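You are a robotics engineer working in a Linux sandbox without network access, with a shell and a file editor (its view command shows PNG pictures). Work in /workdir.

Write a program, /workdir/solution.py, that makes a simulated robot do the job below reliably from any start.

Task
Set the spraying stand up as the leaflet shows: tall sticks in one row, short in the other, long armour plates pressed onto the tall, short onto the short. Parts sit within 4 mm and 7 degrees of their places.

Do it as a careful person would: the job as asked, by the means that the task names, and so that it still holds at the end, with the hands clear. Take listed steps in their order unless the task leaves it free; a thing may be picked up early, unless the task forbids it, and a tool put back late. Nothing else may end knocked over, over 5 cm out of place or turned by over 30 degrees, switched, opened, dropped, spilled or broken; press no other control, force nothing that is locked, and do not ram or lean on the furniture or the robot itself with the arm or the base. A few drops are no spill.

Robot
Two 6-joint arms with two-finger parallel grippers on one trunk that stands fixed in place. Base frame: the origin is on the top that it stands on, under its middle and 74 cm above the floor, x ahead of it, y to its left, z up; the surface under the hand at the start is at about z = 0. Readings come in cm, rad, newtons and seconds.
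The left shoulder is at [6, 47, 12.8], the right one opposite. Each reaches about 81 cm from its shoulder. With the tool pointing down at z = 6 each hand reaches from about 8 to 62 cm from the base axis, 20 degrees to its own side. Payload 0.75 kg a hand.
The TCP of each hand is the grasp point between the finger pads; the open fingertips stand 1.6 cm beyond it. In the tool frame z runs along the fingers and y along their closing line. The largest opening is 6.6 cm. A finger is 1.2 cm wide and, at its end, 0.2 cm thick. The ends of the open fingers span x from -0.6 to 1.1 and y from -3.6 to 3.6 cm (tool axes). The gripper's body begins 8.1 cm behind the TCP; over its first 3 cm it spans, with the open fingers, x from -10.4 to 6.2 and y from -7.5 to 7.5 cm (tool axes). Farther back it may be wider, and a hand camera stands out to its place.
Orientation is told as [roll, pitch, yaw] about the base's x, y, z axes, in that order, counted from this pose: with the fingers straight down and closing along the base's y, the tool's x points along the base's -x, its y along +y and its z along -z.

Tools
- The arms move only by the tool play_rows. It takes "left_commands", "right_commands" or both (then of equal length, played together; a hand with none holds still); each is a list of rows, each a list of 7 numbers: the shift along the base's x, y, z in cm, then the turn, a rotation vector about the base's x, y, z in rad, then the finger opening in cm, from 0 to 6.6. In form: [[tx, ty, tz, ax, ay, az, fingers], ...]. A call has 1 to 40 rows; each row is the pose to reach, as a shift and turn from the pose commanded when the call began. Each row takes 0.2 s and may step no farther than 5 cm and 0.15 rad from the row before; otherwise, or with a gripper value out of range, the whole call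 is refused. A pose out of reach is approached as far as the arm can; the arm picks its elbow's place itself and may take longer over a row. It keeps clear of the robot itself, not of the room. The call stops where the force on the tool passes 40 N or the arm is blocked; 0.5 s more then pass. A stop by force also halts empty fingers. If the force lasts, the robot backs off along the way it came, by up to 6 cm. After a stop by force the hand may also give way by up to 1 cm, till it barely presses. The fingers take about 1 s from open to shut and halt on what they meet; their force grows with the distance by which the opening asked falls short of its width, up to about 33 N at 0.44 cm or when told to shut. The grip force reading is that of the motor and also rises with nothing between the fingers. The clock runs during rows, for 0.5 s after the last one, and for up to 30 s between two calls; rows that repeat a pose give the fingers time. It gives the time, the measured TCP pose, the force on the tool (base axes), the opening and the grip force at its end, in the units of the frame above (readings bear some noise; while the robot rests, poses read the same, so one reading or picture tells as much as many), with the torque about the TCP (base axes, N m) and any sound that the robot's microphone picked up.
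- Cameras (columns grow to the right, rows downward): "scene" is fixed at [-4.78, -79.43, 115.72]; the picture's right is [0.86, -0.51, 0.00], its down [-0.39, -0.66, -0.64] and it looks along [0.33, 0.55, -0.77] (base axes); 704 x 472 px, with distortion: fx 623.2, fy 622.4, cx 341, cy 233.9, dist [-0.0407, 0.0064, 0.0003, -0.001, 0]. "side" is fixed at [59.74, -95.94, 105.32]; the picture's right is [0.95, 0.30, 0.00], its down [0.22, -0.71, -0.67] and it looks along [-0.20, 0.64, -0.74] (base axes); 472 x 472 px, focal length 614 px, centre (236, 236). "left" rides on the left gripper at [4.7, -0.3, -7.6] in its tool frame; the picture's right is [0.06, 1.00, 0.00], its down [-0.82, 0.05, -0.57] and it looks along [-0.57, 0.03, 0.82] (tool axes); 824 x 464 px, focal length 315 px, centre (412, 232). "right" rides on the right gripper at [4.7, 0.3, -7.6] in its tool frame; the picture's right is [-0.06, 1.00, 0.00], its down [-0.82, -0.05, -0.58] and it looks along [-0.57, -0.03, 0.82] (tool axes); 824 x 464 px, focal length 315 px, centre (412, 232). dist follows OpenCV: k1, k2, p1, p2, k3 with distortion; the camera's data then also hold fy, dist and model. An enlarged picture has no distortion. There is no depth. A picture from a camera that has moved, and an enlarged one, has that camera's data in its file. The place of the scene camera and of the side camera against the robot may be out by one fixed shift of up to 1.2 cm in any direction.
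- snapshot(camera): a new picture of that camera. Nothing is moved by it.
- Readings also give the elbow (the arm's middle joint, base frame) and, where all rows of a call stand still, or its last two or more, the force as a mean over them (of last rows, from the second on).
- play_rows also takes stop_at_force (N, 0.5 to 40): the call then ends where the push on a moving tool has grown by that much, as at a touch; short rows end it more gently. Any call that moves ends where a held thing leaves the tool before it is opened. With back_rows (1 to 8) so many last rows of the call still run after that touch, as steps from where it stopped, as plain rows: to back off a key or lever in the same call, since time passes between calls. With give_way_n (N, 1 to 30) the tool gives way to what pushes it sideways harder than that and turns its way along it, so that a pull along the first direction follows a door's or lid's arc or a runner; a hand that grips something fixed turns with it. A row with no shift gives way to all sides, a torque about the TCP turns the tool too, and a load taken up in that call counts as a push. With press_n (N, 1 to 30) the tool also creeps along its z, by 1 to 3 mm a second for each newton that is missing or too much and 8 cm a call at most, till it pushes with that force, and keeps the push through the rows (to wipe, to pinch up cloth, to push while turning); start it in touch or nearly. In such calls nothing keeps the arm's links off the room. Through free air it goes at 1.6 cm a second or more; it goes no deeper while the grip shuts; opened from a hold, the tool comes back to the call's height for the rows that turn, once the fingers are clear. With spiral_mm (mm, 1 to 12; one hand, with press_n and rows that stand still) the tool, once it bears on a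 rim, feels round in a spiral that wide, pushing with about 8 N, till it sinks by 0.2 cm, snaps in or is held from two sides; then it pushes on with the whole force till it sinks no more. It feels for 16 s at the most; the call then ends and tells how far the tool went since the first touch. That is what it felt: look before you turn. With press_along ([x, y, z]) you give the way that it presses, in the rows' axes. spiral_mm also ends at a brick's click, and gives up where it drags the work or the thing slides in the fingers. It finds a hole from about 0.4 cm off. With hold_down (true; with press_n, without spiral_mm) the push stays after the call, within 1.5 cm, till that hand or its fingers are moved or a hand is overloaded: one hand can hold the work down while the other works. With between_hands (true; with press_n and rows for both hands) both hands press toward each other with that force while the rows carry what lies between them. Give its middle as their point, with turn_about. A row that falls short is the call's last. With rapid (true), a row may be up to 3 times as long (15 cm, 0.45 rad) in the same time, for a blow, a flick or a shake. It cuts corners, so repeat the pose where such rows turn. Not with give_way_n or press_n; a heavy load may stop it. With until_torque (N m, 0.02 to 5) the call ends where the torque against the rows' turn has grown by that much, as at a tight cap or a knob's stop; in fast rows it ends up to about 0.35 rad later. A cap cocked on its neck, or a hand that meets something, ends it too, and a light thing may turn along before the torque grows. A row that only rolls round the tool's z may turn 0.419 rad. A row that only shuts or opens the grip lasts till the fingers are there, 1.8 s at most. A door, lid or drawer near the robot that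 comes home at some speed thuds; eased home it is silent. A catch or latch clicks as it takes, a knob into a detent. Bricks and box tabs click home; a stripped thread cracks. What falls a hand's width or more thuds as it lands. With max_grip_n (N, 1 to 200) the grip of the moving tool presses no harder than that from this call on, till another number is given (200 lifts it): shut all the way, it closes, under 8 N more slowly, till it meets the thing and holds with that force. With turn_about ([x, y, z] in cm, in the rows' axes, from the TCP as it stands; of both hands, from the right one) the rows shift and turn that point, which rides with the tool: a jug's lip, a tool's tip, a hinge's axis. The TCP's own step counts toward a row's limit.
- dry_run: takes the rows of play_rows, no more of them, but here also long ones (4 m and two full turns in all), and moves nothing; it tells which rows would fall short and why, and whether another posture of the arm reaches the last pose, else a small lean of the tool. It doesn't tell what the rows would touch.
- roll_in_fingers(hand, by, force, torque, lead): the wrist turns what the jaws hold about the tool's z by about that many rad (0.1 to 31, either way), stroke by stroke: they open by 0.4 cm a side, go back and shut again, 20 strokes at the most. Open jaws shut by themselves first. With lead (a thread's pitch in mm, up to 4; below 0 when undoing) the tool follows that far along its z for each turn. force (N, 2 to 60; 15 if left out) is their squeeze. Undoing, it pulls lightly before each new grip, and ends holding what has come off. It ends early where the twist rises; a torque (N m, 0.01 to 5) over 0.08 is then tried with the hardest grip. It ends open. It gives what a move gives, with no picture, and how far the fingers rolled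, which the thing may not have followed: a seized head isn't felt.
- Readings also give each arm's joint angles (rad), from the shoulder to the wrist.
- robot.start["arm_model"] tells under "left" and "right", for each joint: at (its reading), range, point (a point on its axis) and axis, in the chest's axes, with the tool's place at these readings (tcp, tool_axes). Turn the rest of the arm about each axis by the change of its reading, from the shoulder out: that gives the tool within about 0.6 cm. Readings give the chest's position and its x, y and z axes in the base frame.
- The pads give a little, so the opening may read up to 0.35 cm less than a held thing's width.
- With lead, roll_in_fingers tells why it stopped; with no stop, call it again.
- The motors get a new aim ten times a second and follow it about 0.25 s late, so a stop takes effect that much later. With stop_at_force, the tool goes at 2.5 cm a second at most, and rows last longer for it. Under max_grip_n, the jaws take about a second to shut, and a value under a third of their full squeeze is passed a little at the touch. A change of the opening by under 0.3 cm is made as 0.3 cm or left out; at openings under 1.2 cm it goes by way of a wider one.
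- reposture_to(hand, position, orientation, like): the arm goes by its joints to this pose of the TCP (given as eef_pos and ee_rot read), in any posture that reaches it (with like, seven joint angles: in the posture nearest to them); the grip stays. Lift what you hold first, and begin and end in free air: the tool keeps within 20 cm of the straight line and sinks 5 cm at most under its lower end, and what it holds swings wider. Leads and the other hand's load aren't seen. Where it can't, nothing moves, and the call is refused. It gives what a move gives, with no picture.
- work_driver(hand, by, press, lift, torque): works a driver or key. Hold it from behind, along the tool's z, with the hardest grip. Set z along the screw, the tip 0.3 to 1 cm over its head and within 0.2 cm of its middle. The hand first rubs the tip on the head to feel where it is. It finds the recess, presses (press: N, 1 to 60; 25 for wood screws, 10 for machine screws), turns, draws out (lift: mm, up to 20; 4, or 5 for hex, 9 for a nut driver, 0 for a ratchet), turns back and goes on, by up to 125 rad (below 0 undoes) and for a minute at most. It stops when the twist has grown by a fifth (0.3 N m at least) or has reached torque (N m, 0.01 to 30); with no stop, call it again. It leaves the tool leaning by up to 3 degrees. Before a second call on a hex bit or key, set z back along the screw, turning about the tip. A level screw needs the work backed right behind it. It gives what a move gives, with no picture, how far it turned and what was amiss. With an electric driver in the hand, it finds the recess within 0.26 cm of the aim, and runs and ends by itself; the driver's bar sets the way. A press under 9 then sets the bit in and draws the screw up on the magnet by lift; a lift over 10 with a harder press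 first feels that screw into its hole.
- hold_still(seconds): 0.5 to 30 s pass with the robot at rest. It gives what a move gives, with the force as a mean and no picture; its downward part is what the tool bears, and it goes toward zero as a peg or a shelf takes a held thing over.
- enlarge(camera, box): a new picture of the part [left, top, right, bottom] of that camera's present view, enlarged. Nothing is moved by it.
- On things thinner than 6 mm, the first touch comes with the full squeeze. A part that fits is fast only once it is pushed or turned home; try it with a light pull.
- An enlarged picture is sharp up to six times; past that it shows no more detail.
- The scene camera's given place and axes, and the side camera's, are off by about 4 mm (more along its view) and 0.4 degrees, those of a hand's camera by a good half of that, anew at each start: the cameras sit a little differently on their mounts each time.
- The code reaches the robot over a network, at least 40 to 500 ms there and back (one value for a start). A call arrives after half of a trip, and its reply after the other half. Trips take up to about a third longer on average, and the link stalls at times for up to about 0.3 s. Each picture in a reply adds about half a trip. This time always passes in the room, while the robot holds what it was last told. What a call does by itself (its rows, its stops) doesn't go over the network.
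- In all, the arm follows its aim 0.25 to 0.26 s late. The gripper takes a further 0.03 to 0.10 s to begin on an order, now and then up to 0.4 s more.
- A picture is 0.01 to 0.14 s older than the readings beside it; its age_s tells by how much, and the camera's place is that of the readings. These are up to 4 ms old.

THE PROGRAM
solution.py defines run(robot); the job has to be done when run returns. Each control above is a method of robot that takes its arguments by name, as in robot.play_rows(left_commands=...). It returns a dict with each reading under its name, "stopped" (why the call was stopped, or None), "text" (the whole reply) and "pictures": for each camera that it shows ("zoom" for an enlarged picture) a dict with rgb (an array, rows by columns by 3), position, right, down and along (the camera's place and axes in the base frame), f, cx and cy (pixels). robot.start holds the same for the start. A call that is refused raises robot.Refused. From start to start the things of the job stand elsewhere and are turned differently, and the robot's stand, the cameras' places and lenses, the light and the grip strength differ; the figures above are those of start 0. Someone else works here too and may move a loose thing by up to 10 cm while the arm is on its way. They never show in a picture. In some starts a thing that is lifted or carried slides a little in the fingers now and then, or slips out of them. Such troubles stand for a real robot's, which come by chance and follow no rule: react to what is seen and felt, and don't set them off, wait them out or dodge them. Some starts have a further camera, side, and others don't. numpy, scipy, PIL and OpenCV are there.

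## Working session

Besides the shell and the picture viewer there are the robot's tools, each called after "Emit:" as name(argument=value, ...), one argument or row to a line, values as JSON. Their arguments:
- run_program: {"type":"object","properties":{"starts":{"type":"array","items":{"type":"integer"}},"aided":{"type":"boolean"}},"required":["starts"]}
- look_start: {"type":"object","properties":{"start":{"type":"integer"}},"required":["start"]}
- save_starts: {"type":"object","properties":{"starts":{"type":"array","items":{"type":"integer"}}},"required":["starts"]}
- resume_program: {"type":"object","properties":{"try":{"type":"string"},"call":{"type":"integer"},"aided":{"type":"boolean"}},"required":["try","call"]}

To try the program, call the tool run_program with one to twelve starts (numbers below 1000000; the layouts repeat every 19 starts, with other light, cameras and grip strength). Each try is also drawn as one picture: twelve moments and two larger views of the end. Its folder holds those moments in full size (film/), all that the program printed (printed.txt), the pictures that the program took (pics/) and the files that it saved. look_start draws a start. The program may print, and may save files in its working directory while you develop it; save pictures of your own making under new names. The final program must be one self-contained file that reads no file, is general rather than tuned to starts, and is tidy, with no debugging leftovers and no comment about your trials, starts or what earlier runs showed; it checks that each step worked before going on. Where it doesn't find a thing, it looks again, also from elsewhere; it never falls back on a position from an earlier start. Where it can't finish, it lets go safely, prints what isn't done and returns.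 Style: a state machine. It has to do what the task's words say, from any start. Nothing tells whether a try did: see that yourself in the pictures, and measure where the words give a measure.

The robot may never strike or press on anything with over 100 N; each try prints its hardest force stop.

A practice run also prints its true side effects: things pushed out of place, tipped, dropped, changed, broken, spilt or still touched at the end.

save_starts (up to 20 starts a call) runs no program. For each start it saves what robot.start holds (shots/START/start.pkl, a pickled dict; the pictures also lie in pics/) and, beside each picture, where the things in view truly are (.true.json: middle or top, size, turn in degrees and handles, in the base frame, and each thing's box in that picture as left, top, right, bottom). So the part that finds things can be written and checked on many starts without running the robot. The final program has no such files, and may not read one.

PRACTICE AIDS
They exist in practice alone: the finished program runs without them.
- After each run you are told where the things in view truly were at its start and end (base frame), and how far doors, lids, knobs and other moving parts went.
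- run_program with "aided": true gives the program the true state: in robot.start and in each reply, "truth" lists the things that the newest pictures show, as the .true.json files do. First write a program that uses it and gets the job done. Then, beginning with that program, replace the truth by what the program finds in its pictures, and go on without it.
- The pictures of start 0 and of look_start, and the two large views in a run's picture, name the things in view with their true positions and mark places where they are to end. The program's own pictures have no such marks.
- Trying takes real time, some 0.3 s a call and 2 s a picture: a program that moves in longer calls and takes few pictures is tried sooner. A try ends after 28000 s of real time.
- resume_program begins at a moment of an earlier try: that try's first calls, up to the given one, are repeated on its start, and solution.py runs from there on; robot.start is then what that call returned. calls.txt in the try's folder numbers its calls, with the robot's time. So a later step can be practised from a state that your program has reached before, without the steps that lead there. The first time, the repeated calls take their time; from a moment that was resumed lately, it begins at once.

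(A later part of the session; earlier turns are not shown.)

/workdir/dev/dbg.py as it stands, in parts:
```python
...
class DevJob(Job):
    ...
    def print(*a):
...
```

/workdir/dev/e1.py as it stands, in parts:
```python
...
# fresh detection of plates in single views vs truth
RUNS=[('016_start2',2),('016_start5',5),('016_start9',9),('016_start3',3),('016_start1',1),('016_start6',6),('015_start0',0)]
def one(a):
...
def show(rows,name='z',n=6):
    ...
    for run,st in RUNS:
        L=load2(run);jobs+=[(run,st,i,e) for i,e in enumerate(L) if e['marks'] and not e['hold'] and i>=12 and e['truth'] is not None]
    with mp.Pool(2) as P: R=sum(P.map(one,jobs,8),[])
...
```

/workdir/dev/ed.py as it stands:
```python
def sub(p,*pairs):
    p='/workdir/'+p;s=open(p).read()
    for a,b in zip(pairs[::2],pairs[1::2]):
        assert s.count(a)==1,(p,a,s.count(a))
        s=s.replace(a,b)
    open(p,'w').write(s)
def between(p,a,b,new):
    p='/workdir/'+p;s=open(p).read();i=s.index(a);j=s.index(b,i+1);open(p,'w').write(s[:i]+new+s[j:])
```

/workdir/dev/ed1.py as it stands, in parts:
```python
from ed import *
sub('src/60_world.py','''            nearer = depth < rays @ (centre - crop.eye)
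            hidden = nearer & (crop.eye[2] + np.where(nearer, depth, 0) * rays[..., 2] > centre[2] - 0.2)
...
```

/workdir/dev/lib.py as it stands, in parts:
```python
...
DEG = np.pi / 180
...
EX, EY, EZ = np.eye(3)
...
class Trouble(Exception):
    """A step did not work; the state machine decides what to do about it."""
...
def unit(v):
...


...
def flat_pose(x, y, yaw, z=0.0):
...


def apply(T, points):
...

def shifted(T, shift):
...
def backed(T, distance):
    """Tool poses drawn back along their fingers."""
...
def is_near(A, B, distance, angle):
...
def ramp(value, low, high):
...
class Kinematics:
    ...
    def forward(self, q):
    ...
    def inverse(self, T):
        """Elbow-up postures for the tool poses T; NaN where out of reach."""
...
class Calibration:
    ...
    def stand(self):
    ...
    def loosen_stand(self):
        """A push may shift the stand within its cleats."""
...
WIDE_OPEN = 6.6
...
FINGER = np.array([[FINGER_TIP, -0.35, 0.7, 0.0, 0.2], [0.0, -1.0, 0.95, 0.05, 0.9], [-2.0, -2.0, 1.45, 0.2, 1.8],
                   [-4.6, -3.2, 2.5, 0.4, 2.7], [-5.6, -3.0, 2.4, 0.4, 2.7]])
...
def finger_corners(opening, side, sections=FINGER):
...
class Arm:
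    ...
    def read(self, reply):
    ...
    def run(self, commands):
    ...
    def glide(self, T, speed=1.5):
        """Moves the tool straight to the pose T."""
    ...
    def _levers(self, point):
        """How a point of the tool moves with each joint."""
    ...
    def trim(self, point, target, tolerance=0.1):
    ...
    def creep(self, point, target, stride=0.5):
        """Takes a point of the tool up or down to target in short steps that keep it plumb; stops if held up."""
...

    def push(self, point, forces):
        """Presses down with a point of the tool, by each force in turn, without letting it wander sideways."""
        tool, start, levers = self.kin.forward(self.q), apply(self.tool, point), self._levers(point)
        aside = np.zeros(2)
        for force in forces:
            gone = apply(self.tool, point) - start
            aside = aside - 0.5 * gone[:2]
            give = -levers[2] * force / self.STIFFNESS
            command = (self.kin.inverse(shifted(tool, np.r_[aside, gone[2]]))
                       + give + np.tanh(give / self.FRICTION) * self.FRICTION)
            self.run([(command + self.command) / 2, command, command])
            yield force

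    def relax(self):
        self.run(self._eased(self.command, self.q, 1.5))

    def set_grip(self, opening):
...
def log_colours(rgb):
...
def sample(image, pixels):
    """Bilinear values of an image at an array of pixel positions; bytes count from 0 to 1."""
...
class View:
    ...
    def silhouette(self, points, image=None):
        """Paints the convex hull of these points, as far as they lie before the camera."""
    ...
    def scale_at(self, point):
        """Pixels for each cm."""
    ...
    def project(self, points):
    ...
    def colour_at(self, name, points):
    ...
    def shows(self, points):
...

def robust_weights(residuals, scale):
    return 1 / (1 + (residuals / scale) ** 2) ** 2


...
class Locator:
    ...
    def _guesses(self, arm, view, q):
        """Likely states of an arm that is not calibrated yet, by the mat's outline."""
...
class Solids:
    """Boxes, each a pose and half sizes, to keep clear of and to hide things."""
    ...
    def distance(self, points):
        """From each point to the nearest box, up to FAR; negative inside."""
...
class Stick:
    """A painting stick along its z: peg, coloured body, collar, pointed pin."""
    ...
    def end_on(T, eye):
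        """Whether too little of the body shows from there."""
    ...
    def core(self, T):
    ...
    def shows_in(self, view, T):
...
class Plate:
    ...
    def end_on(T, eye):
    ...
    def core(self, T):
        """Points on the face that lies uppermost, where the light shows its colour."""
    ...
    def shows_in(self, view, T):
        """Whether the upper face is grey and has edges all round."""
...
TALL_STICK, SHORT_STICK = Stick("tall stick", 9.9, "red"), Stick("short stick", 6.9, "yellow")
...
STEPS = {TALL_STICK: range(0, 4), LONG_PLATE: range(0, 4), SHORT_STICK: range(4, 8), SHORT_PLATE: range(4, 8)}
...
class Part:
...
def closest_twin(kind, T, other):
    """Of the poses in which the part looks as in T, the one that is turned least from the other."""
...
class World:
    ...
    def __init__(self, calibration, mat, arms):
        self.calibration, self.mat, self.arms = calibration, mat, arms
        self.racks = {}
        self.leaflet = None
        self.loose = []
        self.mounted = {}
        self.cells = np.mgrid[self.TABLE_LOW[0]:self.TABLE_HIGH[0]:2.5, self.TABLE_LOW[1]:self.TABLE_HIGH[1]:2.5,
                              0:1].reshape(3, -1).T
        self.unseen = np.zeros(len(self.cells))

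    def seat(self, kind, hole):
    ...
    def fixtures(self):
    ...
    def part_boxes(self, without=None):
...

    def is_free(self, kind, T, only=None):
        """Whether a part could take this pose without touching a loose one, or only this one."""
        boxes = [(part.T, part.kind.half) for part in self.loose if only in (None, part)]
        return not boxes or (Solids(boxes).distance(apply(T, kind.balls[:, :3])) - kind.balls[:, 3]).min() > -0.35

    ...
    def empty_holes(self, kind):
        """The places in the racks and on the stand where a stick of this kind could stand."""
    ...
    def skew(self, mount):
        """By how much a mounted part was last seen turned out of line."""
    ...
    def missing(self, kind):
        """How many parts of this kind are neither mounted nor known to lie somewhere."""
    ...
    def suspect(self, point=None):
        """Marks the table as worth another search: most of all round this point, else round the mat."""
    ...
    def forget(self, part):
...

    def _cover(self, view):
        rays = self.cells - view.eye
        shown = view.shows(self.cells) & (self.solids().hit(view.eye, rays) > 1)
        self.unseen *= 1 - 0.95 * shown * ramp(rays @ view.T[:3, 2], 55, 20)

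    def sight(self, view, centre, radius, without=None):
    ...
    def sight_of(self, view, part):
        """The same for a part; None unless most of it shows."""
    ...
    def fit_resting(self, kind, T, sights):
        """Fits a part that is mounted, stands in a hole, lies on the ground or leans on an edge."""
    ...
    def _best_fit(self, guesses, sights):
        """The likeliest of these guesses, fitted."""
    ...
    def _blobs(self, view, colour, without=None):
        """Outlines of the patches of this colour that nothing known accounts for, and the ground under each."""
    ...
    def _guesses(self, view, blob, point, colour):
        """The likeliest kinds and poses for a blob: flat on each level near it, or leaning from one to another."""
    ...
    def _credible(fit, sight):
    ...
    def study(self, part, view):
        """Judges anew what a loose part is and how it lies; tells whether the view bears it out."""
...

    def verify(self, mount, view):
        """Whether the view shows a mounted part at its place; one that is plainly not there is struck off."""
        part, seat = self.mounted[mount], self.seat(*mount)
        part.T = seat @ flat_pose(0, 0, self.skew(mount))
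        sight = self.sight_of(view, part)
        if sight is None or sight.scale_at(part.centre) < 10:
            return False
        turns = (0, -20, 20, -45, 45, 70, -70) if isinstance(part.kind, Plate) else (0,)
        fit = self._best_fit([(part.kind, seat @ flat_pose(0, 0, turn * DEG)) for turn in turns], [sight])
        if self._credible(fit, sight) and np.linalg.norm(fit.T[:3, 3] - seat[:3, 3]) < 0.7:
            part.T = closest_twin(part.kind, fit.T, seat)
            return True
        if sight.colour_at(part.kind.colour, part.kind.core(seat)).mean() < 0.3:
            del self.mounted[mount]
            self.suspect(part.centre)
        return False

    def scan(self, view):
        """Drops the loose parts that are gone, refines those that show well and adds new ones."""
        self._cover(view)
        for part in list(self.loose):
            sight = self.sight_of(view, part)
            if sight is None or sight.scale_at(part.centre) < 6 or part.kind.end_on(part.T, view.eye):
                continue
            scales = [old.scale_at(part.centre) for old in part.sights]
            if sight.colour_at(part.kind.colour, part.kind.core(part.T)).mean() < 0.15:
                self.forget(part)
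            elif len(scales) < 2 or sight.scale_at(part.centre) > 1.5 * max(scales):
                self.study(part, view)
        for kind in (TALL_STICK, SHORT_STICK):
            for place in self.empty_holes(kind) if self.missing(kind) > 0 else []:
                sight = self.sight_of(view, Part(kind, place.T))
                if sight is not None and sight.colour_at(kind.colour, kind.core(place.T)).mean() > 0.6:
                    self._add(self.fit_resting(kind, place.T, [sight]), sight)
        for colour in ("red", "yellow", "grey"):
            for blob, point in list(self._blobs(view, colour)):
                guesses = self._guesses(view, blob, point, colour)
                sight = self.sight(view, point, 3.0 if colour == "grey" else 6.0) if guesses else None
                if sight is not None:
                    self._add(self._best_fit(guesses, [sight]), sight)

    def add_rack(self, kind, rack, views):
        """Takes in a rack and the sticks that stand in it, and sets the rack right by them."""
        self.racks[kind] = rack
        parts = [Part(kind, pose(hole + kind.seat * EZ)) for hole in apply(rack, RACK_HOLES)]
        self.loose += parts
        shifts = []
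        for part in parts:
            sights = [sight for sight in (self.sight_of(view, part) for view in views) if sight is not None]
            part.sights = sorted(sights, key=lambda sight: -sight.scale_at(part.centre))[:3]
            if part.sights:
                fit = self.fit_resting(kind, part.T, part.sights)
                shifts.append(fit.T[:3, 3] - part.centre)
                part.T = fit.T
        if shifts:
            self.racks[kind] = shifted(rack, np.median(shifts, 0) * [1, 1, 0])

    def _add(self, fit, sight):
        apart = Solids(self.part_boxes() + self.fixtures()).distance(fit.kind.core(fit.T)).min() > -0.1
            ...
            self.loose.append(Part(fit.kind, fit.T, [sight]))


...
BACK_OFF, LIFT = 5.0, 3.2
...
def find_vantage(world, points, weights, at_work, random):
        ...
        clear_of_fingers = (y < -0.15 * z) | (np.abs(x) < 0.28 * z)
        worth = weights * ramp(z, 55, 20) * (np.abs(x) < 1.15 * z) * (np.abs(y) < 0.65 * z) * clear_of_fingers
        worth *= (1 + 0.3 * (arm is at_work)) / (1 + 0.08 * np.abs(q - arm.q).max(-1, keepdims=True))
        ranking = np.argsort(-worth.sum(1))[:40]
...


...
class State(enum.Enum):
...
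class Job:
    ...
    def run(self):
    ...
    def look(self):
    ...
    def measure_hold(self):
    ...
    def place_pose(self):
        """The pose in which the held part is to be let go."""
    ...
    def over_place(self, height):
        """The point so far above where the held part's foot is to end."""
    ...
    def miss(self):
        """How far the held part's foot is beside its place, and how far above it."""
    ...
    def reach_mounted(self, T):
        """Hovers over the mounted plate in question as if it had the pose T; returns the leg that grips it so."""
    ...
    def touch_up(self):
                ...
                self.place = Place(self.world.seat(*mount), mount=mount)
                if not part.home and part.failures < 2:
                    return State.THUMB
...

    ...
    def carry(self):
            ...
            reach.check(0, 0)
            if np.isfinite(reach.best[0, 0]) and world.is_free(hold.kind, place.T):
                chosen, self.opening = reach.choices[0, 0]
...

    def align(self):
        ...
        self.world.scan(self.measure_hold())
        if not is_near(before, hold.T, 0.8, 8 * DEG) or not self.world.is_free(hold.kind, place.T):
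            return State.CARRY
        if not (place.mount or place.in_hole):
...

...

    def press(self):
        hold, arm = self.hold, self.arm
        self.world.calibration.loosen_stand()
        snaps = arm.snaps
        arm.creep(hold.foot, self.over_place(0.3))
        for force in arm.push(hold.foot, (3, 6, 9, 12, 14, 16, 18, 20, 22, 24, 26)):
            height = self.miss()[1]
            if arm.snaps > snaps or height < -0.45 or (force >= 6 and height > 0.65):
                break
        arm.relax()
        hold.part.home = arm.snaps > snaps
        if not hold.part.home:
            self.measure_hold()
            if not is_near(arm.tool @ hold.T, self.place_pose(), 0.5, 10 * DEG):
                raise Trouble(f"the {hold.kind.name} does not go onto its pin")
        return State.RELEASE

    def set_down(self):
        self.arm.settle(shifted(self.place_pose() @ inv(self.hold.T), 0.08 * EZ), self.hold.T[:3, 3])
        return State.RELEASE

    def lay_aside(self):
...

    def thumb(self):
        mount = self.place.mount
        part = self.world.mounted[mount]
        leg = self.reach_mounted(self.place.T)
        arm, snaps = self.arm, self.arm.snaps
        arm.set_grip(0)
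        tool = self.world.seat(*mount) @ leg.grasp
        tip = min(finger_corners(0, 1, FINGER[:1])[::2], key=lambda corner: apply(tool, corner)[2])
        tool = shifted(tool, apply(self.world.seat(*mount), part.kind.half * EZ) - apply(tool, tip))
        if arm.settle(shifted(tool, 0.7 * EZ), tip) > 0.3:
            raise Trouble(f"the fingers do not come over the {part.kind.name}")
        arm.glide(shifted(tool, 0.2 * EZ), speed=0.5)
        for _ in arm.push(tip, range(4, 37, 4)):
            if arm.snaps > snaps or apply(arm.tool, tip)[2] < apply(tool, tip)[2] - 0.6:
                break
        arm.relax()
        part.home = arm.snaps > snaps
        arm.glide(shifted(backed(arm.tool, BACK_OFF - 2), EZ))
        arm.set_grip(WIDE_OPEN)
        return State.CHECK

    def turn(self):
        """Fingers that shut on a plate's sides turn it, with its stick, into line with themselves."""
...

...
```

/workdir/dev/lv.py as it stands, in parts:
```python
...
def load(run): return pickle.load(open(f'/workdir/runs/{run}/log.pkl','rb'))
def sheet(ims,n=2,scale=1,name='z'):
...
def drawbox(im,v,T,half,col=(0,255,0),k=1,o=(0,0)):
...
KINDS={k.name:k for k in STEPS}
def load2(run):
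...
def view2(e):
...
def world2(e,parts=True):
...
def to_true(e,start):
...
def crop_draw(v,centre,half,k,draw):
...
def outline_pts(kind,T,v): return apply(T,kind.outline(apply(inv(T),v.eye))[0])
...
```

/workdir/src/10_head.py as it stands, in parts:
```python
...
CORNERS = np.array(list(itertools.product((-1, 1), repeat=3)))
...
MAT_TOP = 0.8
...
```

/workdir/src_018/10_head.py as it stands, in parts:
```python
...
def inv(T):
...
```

```bash
cd /workdir/dev; python - <<'E'
from ed import *
sub('src/30_view.py','''def robust_weights(''','''def steepness(eye, points):
    """From 0 to 1, how well these points are seen from above."""
    return ramp(unit(eye - points)[..., 2], 0.25, 0.75)


def robust_weights(''')
between('src/25_arm.py','    def push(','    def relax','''    def push(self, point, height, forces):
        """Presses a point of the tool down on something about so high, by each force in turn, and keeps it plumb."""
        tool, start, levers = self.kin.forward(self.q), apply(self.tool, point), self._levers(point)
        aside, drop = np.zeros(2), min(height - start[2], 0)
        for force in forces:
            give = -levers[2] * force / self.STIFFNESS
            command = (self.kin.inverse(shifted(tool, np.r_[aside, drop]))
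                       + give + np.tanh(give / self.FRICTION) * self.FRICTION)
            self.run([(command + self.command) / 2, command, command])
            yield force
            gone = apply(self.tool, point) - start
            aside, drop = aside - 0.5 * gone[:2], gone[2]

''')
sub('src/60_world.py','''        self.unseen = np.zeros(len(self.cells))
''','''        self.unseen, self.doubts = np.zeros((2, len(self.cells)))
''','''        self.unseen *= 1 - 0.95 * shown * ramp(rays @ view.T[:3, 2], 55, 20)
''','''        self.unseen *= 1 - 0.95 * shown * ramp(rays @ view.T[:3, 2], 55, 20) * steepness(view.eye, self.cells)
''','''    def is_free(self, kind, T, only=None):''','''    def is_ready(self, kind, place):
        """Whether a part can go there now: the place is free and, on the stand, a plate finds its stick."""
        bare = isinstance(kind, Plate) and place.mount and (kind.stick, place.mount[1]) not in self.mounted
        return not bare and self.is_free(kind, place.T)

    def is_free(self, kind, T, only=None):''','''    def _cover(self''','''    def strike_off(self, mount):
        """Notes that a mounted part is gone from its place."""
        if mount in self.mounted:
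            self.suspect(self.mounted.pop(mount).centre)

    def _cover(self''')
between('src/60_world.py','    def verify(','    def add_rack','''    def verify(self, mount, view):
        """Whether the view shows a mounted part well, and at its place; one that is plainly gone is struck off."""
        part, seat = self.mounted[mount], self.seat(*mount)
        part.T = seat @ flat_pose(0, 0, self.skew(mount))
        sight, plate = self.sight_of(view, part), isinstance(part.kind, Plate)
        if sight is None or sight.scale_at(part.centre) < 10 or (plate and steepness(view.eye, part.centre) < 0.75):
            return False
        turns = (0, -20, 20, -45, 45, 70, -70) if plate else (0,)
        fit = self._best_fit([(part.kind, seat @ flat_pose(0, 0, turn * DEG)) for turn in turns], [sight])
        if self._credible(fit, sight) and np.linalg.norm(fit.T[:3, 3] - seat[:3, 3]) < 0.7:
            part.T = closest_twin(part.kind, fit.T, seat)
            return True
        if sight.colour_at(part.kind.colour, part.kind.core(seat)).mean() < 0.3:
            self.strike_off(mount)
        return False

    def _presence(self, view, part):
        """How much of a part shows its colour where it should be, and the sight; nan where the view can't tell."""
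        sight = self.sight_of(view, part)
        if sight is None or sight.scale_at(part.centre) < 6 or part.kind.end_on(part.T, view.eye):
            return np.nan, None
        return sight.colour_at(part.kind.colour, part.kind.core(part.T)).mean(), sight

    def _scan_holes(self, view, kind):
        """Keeps track of the bare sticks on the stand, and finds those that stand in a hole unnoticed."""
        for hole in STEPS[kind]:
            stacked_up = [mount for mount in self.mounted if mount[1] == hole]
            if stacked_up == [(kind, hole)] and self._presence(view, self.mounted[kind, hole])[0] < 0.1:
                self.strike_off((kind, hole))
        for place in self.empty_holes(kind) if self.missing(kind) > 0 else []:
            presence, sight = self._presence(view, Part(kind, place.T))
            if presence > 0.6:
                self._add(self.fit_resting(kind, place.T, [sight]), sight, place.mount)

    def scan(self, view):
        """Drops the parts that are gone, refines the loose ones that show well and adds new ones."""
        self._cover(view)
        for part in list(self.loose):
            presence, sight = self._presence(view, part)
            scales = [old.scale_at(part.centre) for old in part.sights]
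            if presence < 0.15:
                self.forget(part)
            elif sight and (len(scales) < 2 or sight.scale_at(part.centre) > 1.5 * max(scales)):
                self.study(part, view)
        for kind in (TALL_STICK, SHORT_STICK):
            self._scan_holes(view, kind)
        for colour in ("red", "yellow", "grey"):
            for blob, point in list(self._blobs(view, colour)):
                guesses = self._guesses(view, blob, point, colour)
                sight = self.sight(view, point, 3.0 if colour == "grey" else 6.0) if guesses else None
                if sight is not None:
                    self._add(self._best_fit(guesses, [sight]), sight)

''')
s=open('/workdir/src/60_world.py').read();i=s.index('    def _add(')
open('/workdir/src/60_world.py','w').write(s[:i]+'''    def _add(self, fit, sight, mount=None):
        """Takes in a new part; if it does not show well enough, its place is marked for a closer look."""
        if Solids(self.part_boxes() + self.fixtures()).distance(fit.kind.core(fit.T)).min() < -0.1:
            return
        part = Part(fit.kind, fit.T, [sight])
        if not self._credible(fit, sight) or (isinstance(fit.kind, Plate) and min(fit.seen, fit.found) < 0.75):
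            cell = np.linalg.norm(self.cells - part.centre, axis=1).argmin()
            self.doubts[cell] += 1
            self.unseen[cell] += 20 * ramp(fit.found, 0.4, 0.9) / self.doubts[cell] ** 2
        elif mount:
            self.mounted[mount] = part
        else:
            self.loose.append(part)


''')
sub('src/70_plan.py','''        worth = weights * ramp(z, 55, 20) * (np.abs(x) < 1.15 * z) * (np.abs(y) < 0.65 * z) * clear_of_fingers
''','''        worth = weights * (np.abs(x) < 1.15 * z) * (np.abs(y) < 0.65 * z) * clear_of_fingers
        worth *= ramp(z, 55, 20) * steepness(cameras[:, None, :3, 3], points) ** 2
''')
sub('src/90_job.py','''            if np.isfinite(reach.best[0, 0]) and world.is_free(hold.kind, place.T):''','''            if np.isfinite(reach.best[0, 0]) and world.is_ready(hold.kind, place):''',
'''not self.world.is_free(hold.kind, place.T):
            return State.CARRY''','''not self.world.is_ready(hold.kind, place):
            return State.CARRY''',
'''                if not part.home and part.failures < 2:''','''                if not part.home and part.failures < self.MAX_FAILURES - 1:''')
between('src/90_job.py','    def press(','    def set_down','''    def press(self):
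        """The push begins firmly: a plate that bears lightly on its pin can rattle the stand."""
        hold, arm = self.hold, self.arm
        self.world.calibration.loosen_stand()
        snaps = arm.snaps
        arm.creep(hold.foot, self.over_place(0.75))
        if self.miss()[1] < Stick.PIN:
            for _ in arm.push(hold.foot, self.over_place(0.25)[2], (9, 12, 15, 18, 20, 22, 24, 26)):
                if arm.snaps > snaps or not -0.45 < self.miss()[1] < 0.65:
                    break
            arm.relax()
        hold.part.home = arm.snaps > snaps
        if not hold.part.home:
            self.measure_hold()
            if self.miss()[1] < -0.8:
                self.world.strike_off((hold.kind.stick, self.place.mount[1]))
            if not is_near(arm.tool @ hold.T, self.place_pose(), 0.5, 10 * DEG):
                raise Trouble(f"the {hold.kind.name} does not go onto its pin")
        return State.RELEASE

''')
between('src/90_job.py','    def thumb(','    def turn(','''    def thumb(self):
        leg = self.reach_mounted(self.place.T)
        arm, part, seat, snaps = self.arm, leg.part, self.world.seat(*self.place.mount), self.arm.snaps
        arm.set_grip(0)
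        tool, top = seat @ leg.grasp, apply(seat, part.kind.half * EZ)
        tip = min(finger_corners(0, 1, FINGER[:1])[::2], key=lambda corner: apply(tool, corner)[2])
        arm.glide(shifted(tool, top + 1.4 * EZ - apply(tool, tip)), speed=1.0)
        arm.trim(tip, top)
        arm.creep(tip, top + 0.6 * EZ)
        if np.linalg.norm((apply(arm.tool, tip) - top)[:2]) > 0.35:
            raise Trouble(f"the fingers do not come over the {part.kind.name}")
        for _ in arm.push(tip, top[2] + 0.2, range(8, 37, 4)):
            if arm.snaps > snaps or apply(arm.tool, tip)[2] < top[2] - 0.6:
                break
        arm.relax()
        part.home = arm.snaps > snaps
        arm.glide(shifted(backed(arm.tool, BACK_OFF - 2), EZ))
        arm.set_grip(WIDE_OPEN)
        return State.CHECK

''')
E
./build.sh >/dev/null; grep -n "def stacked\|stacked_up" lib.py; sed -n '/def locate/,/^def find_mat/p' ../src/40_locate.py | head -90
```

```text
681:def stacked(pieces):
1501:            stacked_up = [mount for mount in self.mounted if mount[1] == hole]
1502:            if stacked_up == [(kind, hole)] and self._presence(view, self.mounted[kind, hole])[0] < 0.1:
    def locate(self, arm, view):
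        """Sets the view's true pose; returns how many marks bear it out."""
        calibration = self.calibration
        arm.read_camera(view.T)
        q = arm.q
        H = self._place(arm, view, q, calibration.x)
        view.hide_fingers(arm.opening)
        variances = np.diag(H @ calibration.P @ H.T)
        doubt = view.f * np.sqrt(variances[:3].max() / 20 ** 2 + variances[3:6].max())
        starts = self._guesses(arm, view, q) if doubt > 8 else [calibration.x]
        reaches = (12, 8, 4, 3) if doubt > 2.5 else (6, 3)
        x, P, fitting, total = max((self._fit(arm, view, q, x, reaches) for x in starts), key=lambda fit: fit[2])
        good = fitting >= max(0.6 * total, 120 if doubt > 8 else 25)
        if good:
            calibration.x, calibration.P = x, P
        self._place(arm, view, q, calibration.x)
        view.hide_fingers(arm.opening)
        view.blend_label(self.mat)
        return fitting if good else 0
```

```bash
cd /workdir/dev; python - <<'E'
from ed import *
sub('src/60_world.py','''            stacked_up = [mount for mount in self.mounted if mount[1] == hole]
            if stacked_up == [(kind, hole)] and self._presence(view, self.mounted[kind, hole])[0] < 0.1:
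''','''            bare = [mount for mount in self.mounted if mount[1] == hole] == [(kind, hole)]
            if bare and self._presence(view, self.mounted[kind, hole])[0] < 0.1:
''')
sub('dev/e1.py',"RUNS=[('016_start2',2),('016_start5',5),('016_start9',9),('016_start3',3),('016_start1',1),('016_start6',6),('015_start0',0)]","RUNS=[(f'018_start{n}',n) for n in (21,22,24,25,26,27,28,29,30,33,35,36)]","and i>=12 and e['truth']","and i>=12 and i%2 and e['truth']")
E
./build.sh >/dev/null; time python e1.py
cat > h2.py <<'E'
# false strike-offs of mounted sticks
from lv import *
from e1 import RUNS
import multiprocessing as mp
def one(a):
    run,st,i,e=a;v=view2(e);w=world2(e);W=to_true(e,st);out=[]
    if e['hold']: v.masks['free']=v.masks['free']&~v.silhouette(apply(v.tool@e['hold'][1],CORNERS*(KINDS[e['hold'][0]].half+.3)))
    for (k,h),p in w.mounted.items():
        if isinstance(k,Stick) and [m for m in w.mounted if m[1]==h]==[(k,h)]:
            out.append((w._presence(v,p)[0],run,i,h,e['state']))
    return out
if __name__=='__main__':
    jobs=[]
    for run,st in RUNS:
        L=load2(run);jobs+=[(run,st,i,e) for i,e in enumerate(L) if e['mounted'] and e['state'] in('ALIGN','CHECK','APPROACH','SEARCH') and e['state']+L[i-1]['state']!='ALIGNALIGN']
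    with mp.Pool(2) as P: R=sum(P.map(one,jobs,8),[])
    R=sorted(r for r in R if np.isfinite(r[0]));print(len(R));print([(round(float(r[0]),2),r[1][-2:],*r[2:]) for r in R if r[0]<.6])
E
time python h2.py
```

```text
6 9 flat {'ok': 17, 'miss': 13, 'pose': 2}
6 9 tilt {'miss': 2, 'ok': 2}
6 9 side {'ok': 2, 'pose': 1}
6 9 ph {'phantom': 2}
9 14 flat {'ok': 66, 'miss': 7, 'kind': 3}
9 14 tilt {'miss': 1, 'ok': 3}
9 14 side {'miss': 1, 'ok': 8}
9 14 ph {'phantom': 2}
14 99 flat {'ok': 227, 'miss': 3, 'kind': 2, 'pose': 1}
14 99 tilt {'ok': 13}
14 99 side {'ok': 18, 'miss': 4}
14 99 ph {}
{('24', (47.1, 38.3, 0.9)): (0, 3), ('24', (47.0, 17.8, 0.9)): (1, 2), ('24', (22.6, -0.1, 1.7)): (0, 2), ('26', (52.7, 27.8, 0.9)): (3, 0), ('26', (30.4, 7.5, 1.7)): (1, 0), ('28', (47.0, -1.7, 0.9)): (1, 0), ('28', (19.5, -2.4, 1.7)): (4, 1), ('28', (19.5, -2.5, 1.7)): (1, 0), ('28', (13.7, -30.7, 0.9)): (1, 0), ('28', (19.4, -5.1, 1.7)): (2, 0), ('30', (19.2, -7.3, 0.9)): (5, 1)}
331
[(0.0, '33', 134, 4, 'APPROACH'), (0.25, '29', 115, 6, 'CHECK'), (0.38, '30', 124, 5, 'APPROACH'), (0.57, '35', 105, 5, 'APPROACH')]
real	3m3.904s
user	6m3.771s
sys	0m0.512s

real	0m27.934s
user	0m53.971s
sys	0m0.515s
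```

```bash
cd /workdir/dev; python - <<'E'
from lv import *
from e1 import show
R=pickle.load(open('/workdir/v/e1.pkl','rb'))
rows=[r for r in R if r[2] in('phantom','kind','pose') or (r[2]=='miss' and r[3]>11)]+[r for r in R if r[2] in('ok+','ok-') and (r[0][-2:],r[2],r[5]) in [('24','ok+',(47.0,17.8,0.9)),('28','ok-',(19.5,-2.4,1.7)),('30','ok-',(19.2,-7.3,0.9))]]
show(rows[:28],'z1',7)
ims=[]
for run,i,h in (('018_start33',134,4),('018_start29',115,6),('018_start30',124,5)):
    e=load2(run)[i];v=view2(e);w=world2(e);im=v.raw.copy();p=w.mounted[SHORT_STICK,h];drawbox(im,v,p.T,p.kind.half,(255,0,255));ims.append(im)
sheet(ims,3,0.62,'z2')
a,b=(cv2.imread(f'/workdir/v/{n}.png') for n in('z1','z2'));b=np.pad(b,((0,0),(0,a.shape[1]-b.shape[1]),(0,0)));cv2.imwrite('/workdir/v/z.png',np.vstack([a,b]))
E
```

```text
(no output)
```

View /workdir/v/z.png

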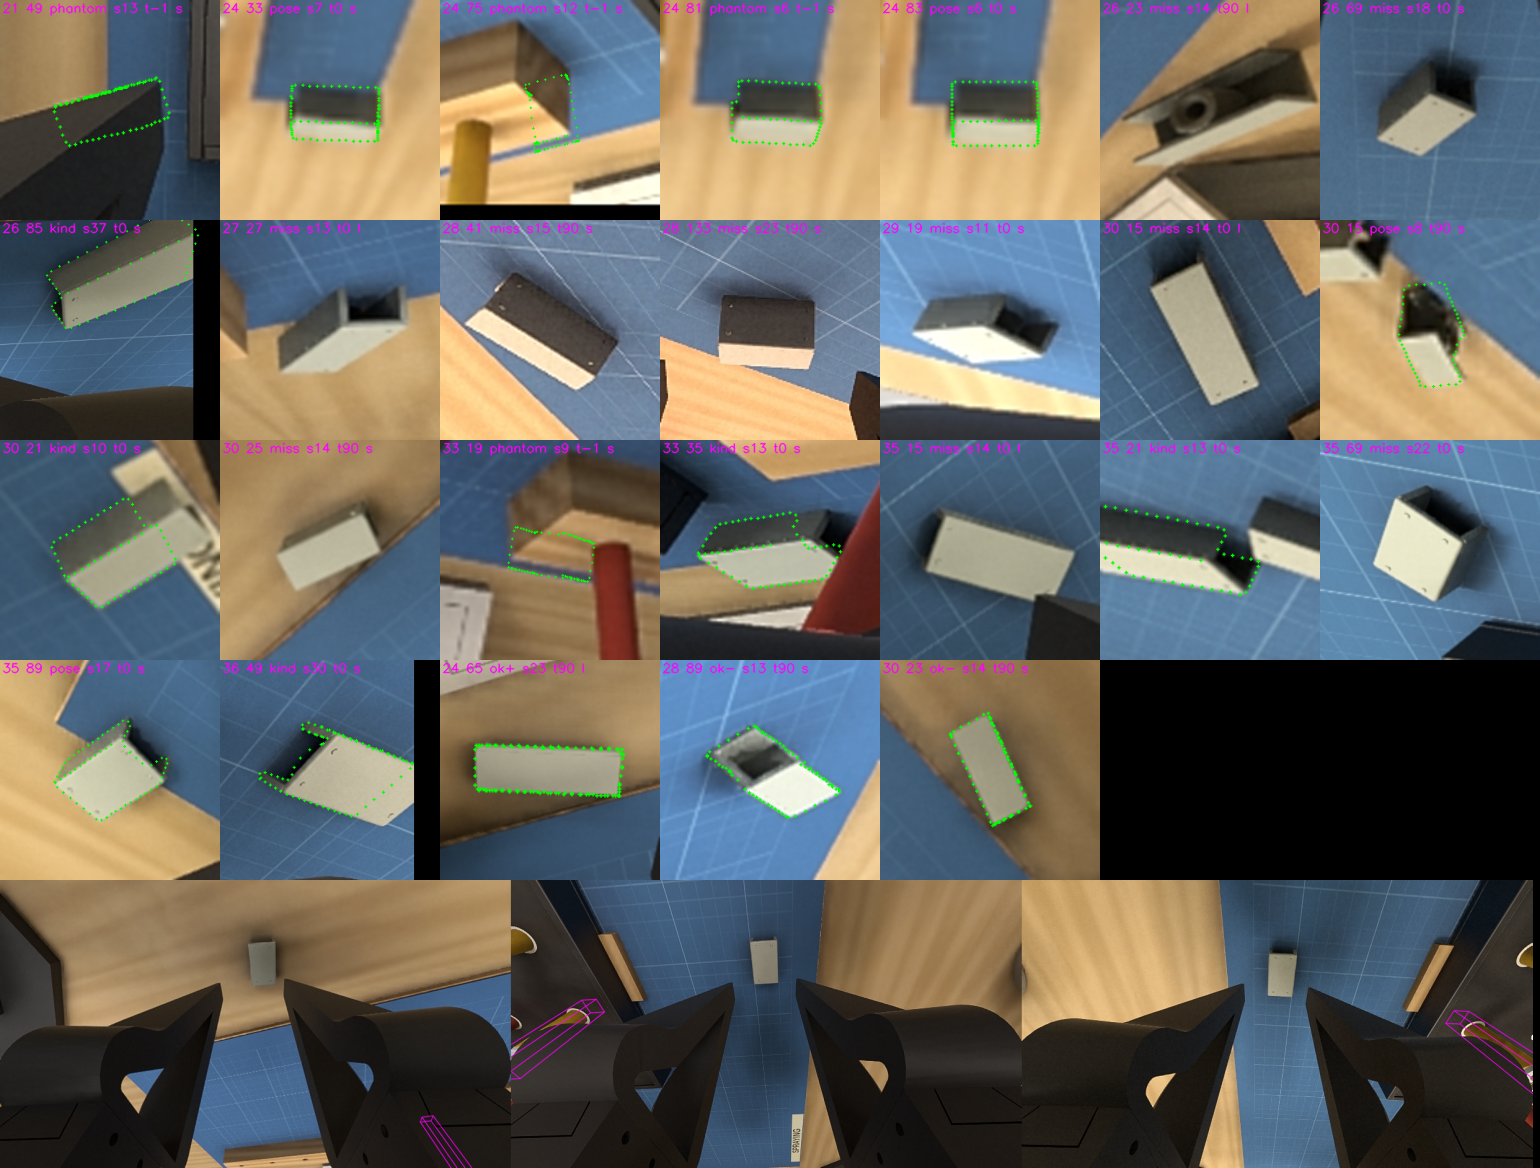

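```bash
cd /workdir/dev; python - <<'E'
from lv import *
R=pickle.load(open('/workdir/v/e1.pkl','rb'));ims=[]
for r in R:
    if r[2]=='miss' and (r[0][-2:],r[1]) in [('26',89),('30',15),('35',15),('35',69),('28',133),('30',25),('29',19),('26',23)] and r[3]>10.5:
        e=load2(r[0])[r[1]];v=view2(e);w=world2(e);w.loose=[p for p in w.loose if isinstance(p.kind,Stick)];P=r[7][:3,3]
        bl=[(b,p) for b,p in w._blobs(v,'grey') if np.linalg.norm(p[:2]-P[:2])<3];s=f'{r[0]} {r[1]} {P} blobs {len(bl)}';fit=None
        for b,p in bl:
            g=w._guesses(v,b,p,'grey');s+=f' guesses {len(g)}'
            if g:
                sight=w.sight(v,p,3.0);fit=w._best_fit(g,[sight])
                s+=f' {fit.kind.name} {fit.T[:3,3]} up{fit.T[2,:3]} seen {fit.seen:.2f} found {fit.found:.2f} shows {fit.kind.shows_in(sight,fit.T)}'
        print(s);im=crop_draw(v,P,70,2,lambda d:fit and d(outline_pts(fit.kind,fit.T,v),(255,0,255)));v.raw=np.dstack([v.masks['grey'],v.masks['grey'],255-v.masks['free']]);ims+=[im,crop_draw(v,P,70,2,lambda d:0)]
sheet(ims,6,0.9,'z1')
ims=[]
for lo,hi in ((0,2),(2.5,3.4),(6,7)):
  for arm in ('left','right'):
    L=[e for e in load2('018_start29')+load2('018_start28') if e['arm']==arm and lo<e['opening']<hi][:24]
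    D=np.mean([view2(e).masks['dark'] for e in L],0).astype(np.uint8);F=view2(L[0]).masks['free'];ims.append(np.dstack([D,D,255-F]))
sheet(ims[::2]+ims[1::2],3,0.6,'z2')
a,b=(cv2.imread(f'/workdir/v/{n}.png') for n in('z1','z2'));b=np.pad(b,((0,0),(0,a.shape[1]-b.shape[1]),(0,0)));cv2.imwrite('/workdir/v/z.png',np.vstack([a,b]))
E
```

```text
018_start26 23 [52.35 27.3   0.9 ] blobs 2 guesses 6 short plate [53.43 28.42  0.9 ] up[-0.  1. -0.] seen 1.00 found 0.42 shows False guesses 24 long plate [49.6  30.77  1.29] up[0.25 0.23 0.94] seen 0.65 found 0.30 shows True
018_start28 133 [19.13 -1.91  1.7 ] blobs 0
018_start29 19 [ 27.65 -35.1    1.5 ] blobs 0
018_start30 15 [39.7  15.67  1.5 ] blobs 1 guesses 8 long plate [39.55 15.74  1.44] up[0. 0. 1.] seen 1.00 found 0.73 shows True
018_start30 25 [19.79 -8.16  0.9 ] blobs 1 guesses 30 short plate [19.84 -8.27  0.65] up[-0.    0.01  1.  ] seen 1.00 found 0.72 shows True
018_start35 15 [27.33 -6.43  1.5 ] blobs 1 guesses 8 long plate [27.15 -6.4   1.44] up[0. 0. 1.] seen 0.95 found 0.71 shows True
018_start35 69 [ 32.65 -15.98   1.5 ] blobs 1 guesses 2 short plate [ 32.5  -15.97   1.43] up[ 0. -0.  1.] seen 1.00 found 0.75 shows True
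```

View /workdir/v/z.png

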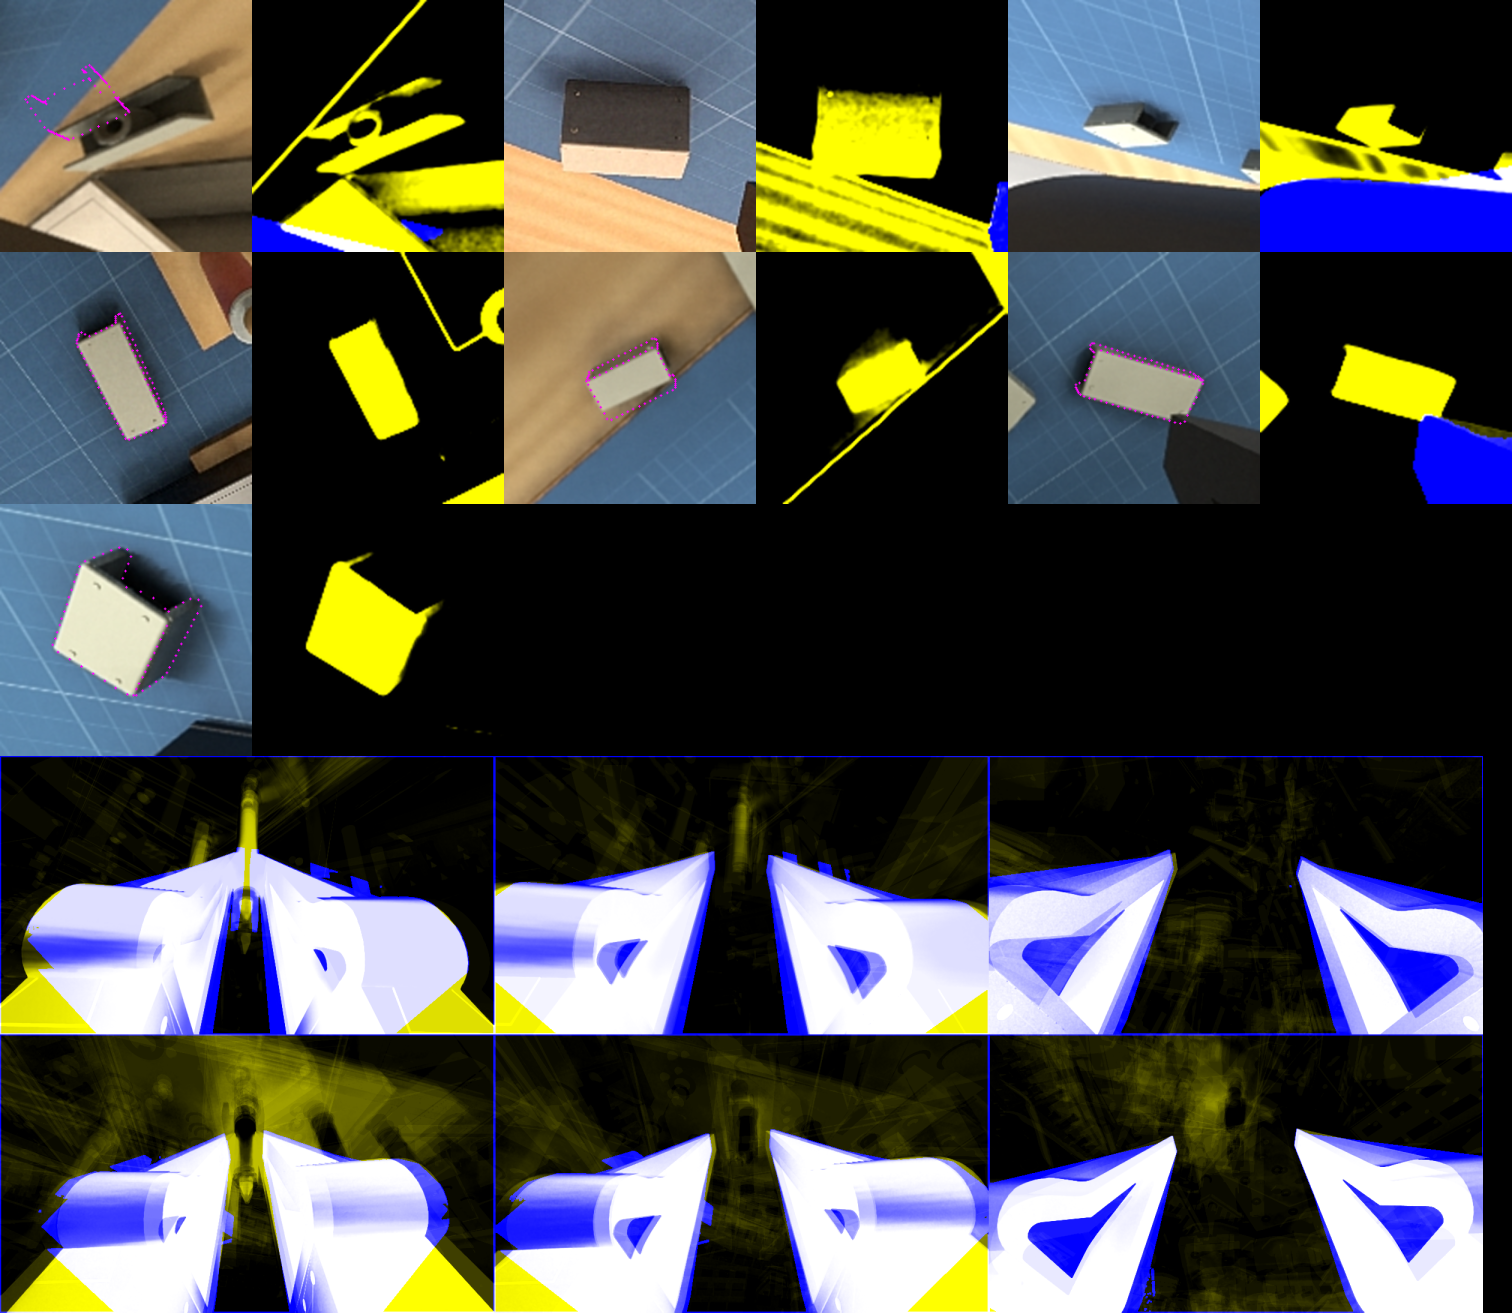

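```bash
cd /workdir/dev; python - <<'E'
from lv import *
ims=[]
for run,i in (('018_start28',133),('018_start29',19),('018_start29',1),('018_start27',1),('018_start28',8),('018_start24',1)):
    e=load2(run)[i];v=view2(e);lg=log_colours(v.raw)-e['bal'];a,b,light=cv2.split(lg)
    clip=ramp(v.rgb[...,0]/256,246,253);a2=np.maximum(a,-0.8*b*clip-9*(clip==0))
    g=(ramp(b - a2, -0.33, -0.21) * ramp(b - a2, 0.42, 0.26) * ramp(np.abs(a2 + b), 0.3, 0.2)* ramp(light, -0.75, -0.45))
    ims+=[v.raw,np.dstack([v.masks['grey'],(g*255).astype(np.uint8),v.masks['wood']])]
sheet(ims,4,0.45)
E
```

```text
(no output)
```

View /workdir/v/z.png

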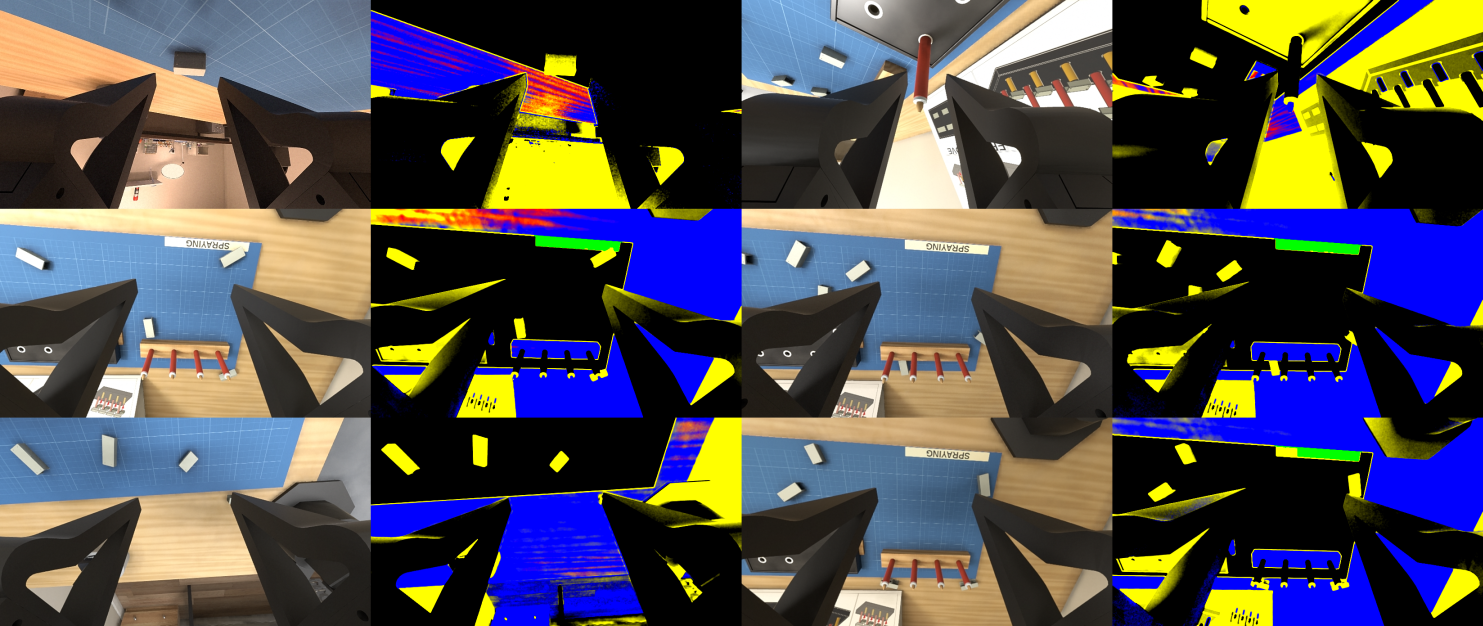

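```bash
cd /workdir/dev; python - <<'E'
from lv import *
from e1 import RUNS
for run,st in RUNS:
  L=load2(run);lab=[];pl=[]
  for i,e in enumerate(L[:110]):
    if e['hold'] or not e['marks'] or not e['truth'] or (i>20 and i%3): continue
    v=view2(e);lg=log_colours(v.raw)-e['bal'];A=inv(to_true(e,st));wm=cv2.GaussianBlur(lg[...,0]-lg[...,1],(0,0),1.0)
    for y in (22.5,24,35,36.7):
        P=apply(e['mat'],[(x,y+d,MAT_TOP) for x in (-14.5,-14.1,-13.7) for d in (-.3,0,.3)])
        if v.shows(P).all() and v.scale_at(P[0])>7 and sample(v.raw,v.project(P))[:,0].max()<.98 and not any(np.linalg.norm(apply(A,t['centre'])-P[4])<3.5 for t in e['truth']): lab.append(np.median(sample(wm,v.project(P))))
    for t in e['truth']:
        c=apply(A,t['centre'])
        if 'plate' in t['name'] and c[2]<2 and t['tilt']==0 and v.scale_at(c)>8 and v.shows(c+CORNERS*[1,1,.6]).all(): pl.append(np.median(sample(wm,v.project(c+CORNERS*[.3,.3,0]+[0,0,.6]))))
  print(run,'label',len(lab),np.percentile(lab or [9],[0,10,50]),'plate',len(pl),np.percentile(pl,[10,50,90,97]))
E
```

```text
018_start21 label 19 [0.14 0.15 0.16] plate 30 [-0.02 -0.01  0.02  0.05]
018_start22 label 8 [0.09 0.1  0.13] plate 61 [-0.04 -0.01  0.02  0.04]
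018_start24 label 15 [-0.06 -0.02  0.09] plate 32 [-0.04 -0.02  0.01  0.05]
018_start25 label 13 [0.11 0.12 0.14] plate 28 [-0.04 -0.03  0.02  0.04]
018_start26 label 12 [0.09 0.09 0.13] plate 43 [-0.03 -0.01  0.01  0.02]
018_start27 label 16 [0.14 0.15 0.19] plate 76 [-0.03 -0.    0.01  0.04]
018_start28 label 2 [-0.08 -0.08 -0.07] plate 28 [-0.13 -0.02 -0.    0.01]
018_start29 label 4 [0.06 0.06 0.06] plate 33 [-0.07 -0.01  0.01  0.03]
018_start30 label 8 [0.13 0.14 0.14] plate 33 [-0.03 -0.02 -0.    0.01]
018_start33 label 21 [0.11 0.12 0.15] plate 55 [-0.02  0.    0.02  0.04]
018_start35 label 14 [0.07 0.08 0.13] plate 60 [-0.04 -0.01  0.02  0.03]
018_start36 label 16 [0.06 0.08 0.14] plate 34 [-0.04 -0.01  0.01  0.07]
```

```bash
cd /workdir/dev; python - <<'E'
from lv import *
ims=[]
for run,st in (('018_start24',24),('018_start28',28)):
  L=load2(run)
  for i,e in enumerate(L[:110]):
    if e['hold'] or not e['marks']: continue
    v=view2(e);P=apply(e['mat'],[(-14.1,y,MAT_TOP) for y in (22.3,24,35,36.9)])
    if v.shows(P).sum()>2 and v.scale_at(P[0])>7:
        lg=log_colours(v.raw)-e['bal'];print(run,i,sample(lg,v.project(P)).tolist().__repr__() and sample(lg,v.project(P)).ravel(),(sample(v.raw,v.project(P))*255)[0]);ims+=[crop_draw(v,P.mean(0),120,1,lambda d:0)];v.raw=np.dstack([v.masks['grey']]*3);ims+=[crop_draw(v,P.mean(0),120,1,lambda d:0)]
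sheet(ims[:18],6)
E
```

```text
018_start24 1 [ 0.   -0.04  0.92  0.   -0.04  0.92  0.03 -0.08  0.85  0.04 -0.09  0.83] [245. 236. 198.]
018_start24 2 [ 0.04 -0.1   0.83  0.05 -0.09  0.81  0.05 -0.1   0.8   0.04 -0.1   0.82] [232. 216. 169.]
018_start24 42 [-0.01 -0.03  0.87  0.   -0.04  0.87  0.02 -0.07  0.83  0.01 -0.04  0.8 ] [251. 245. 209.]
018_start24 43 [-0.03  0.02  0.89 -0.01  0.01  0.88  0.   -0.03  0.86 -0.01 -0.01  0.82] [253. 252. 225.]
018_start28 0 [-0.17  0.    0.89 -0.17 -0.    0.9  -0.15 -0.02  0.87 -0.15 -0.04  0.88] [252. 244. 199.]
018_start28 1 [-0.18  0.    0.9  -0.18  0.    0.9  -0.15 -0.04  0.88 -0.14 -0.05  0.86] [255. 251. 204.]
018_start28 2 [-0.07 -0.05  0.8  -0.06 -0.06  0.79 -0.05 -0.08  0.77 -0.04 -0.08  0.77] [255. 223. 174.]
```

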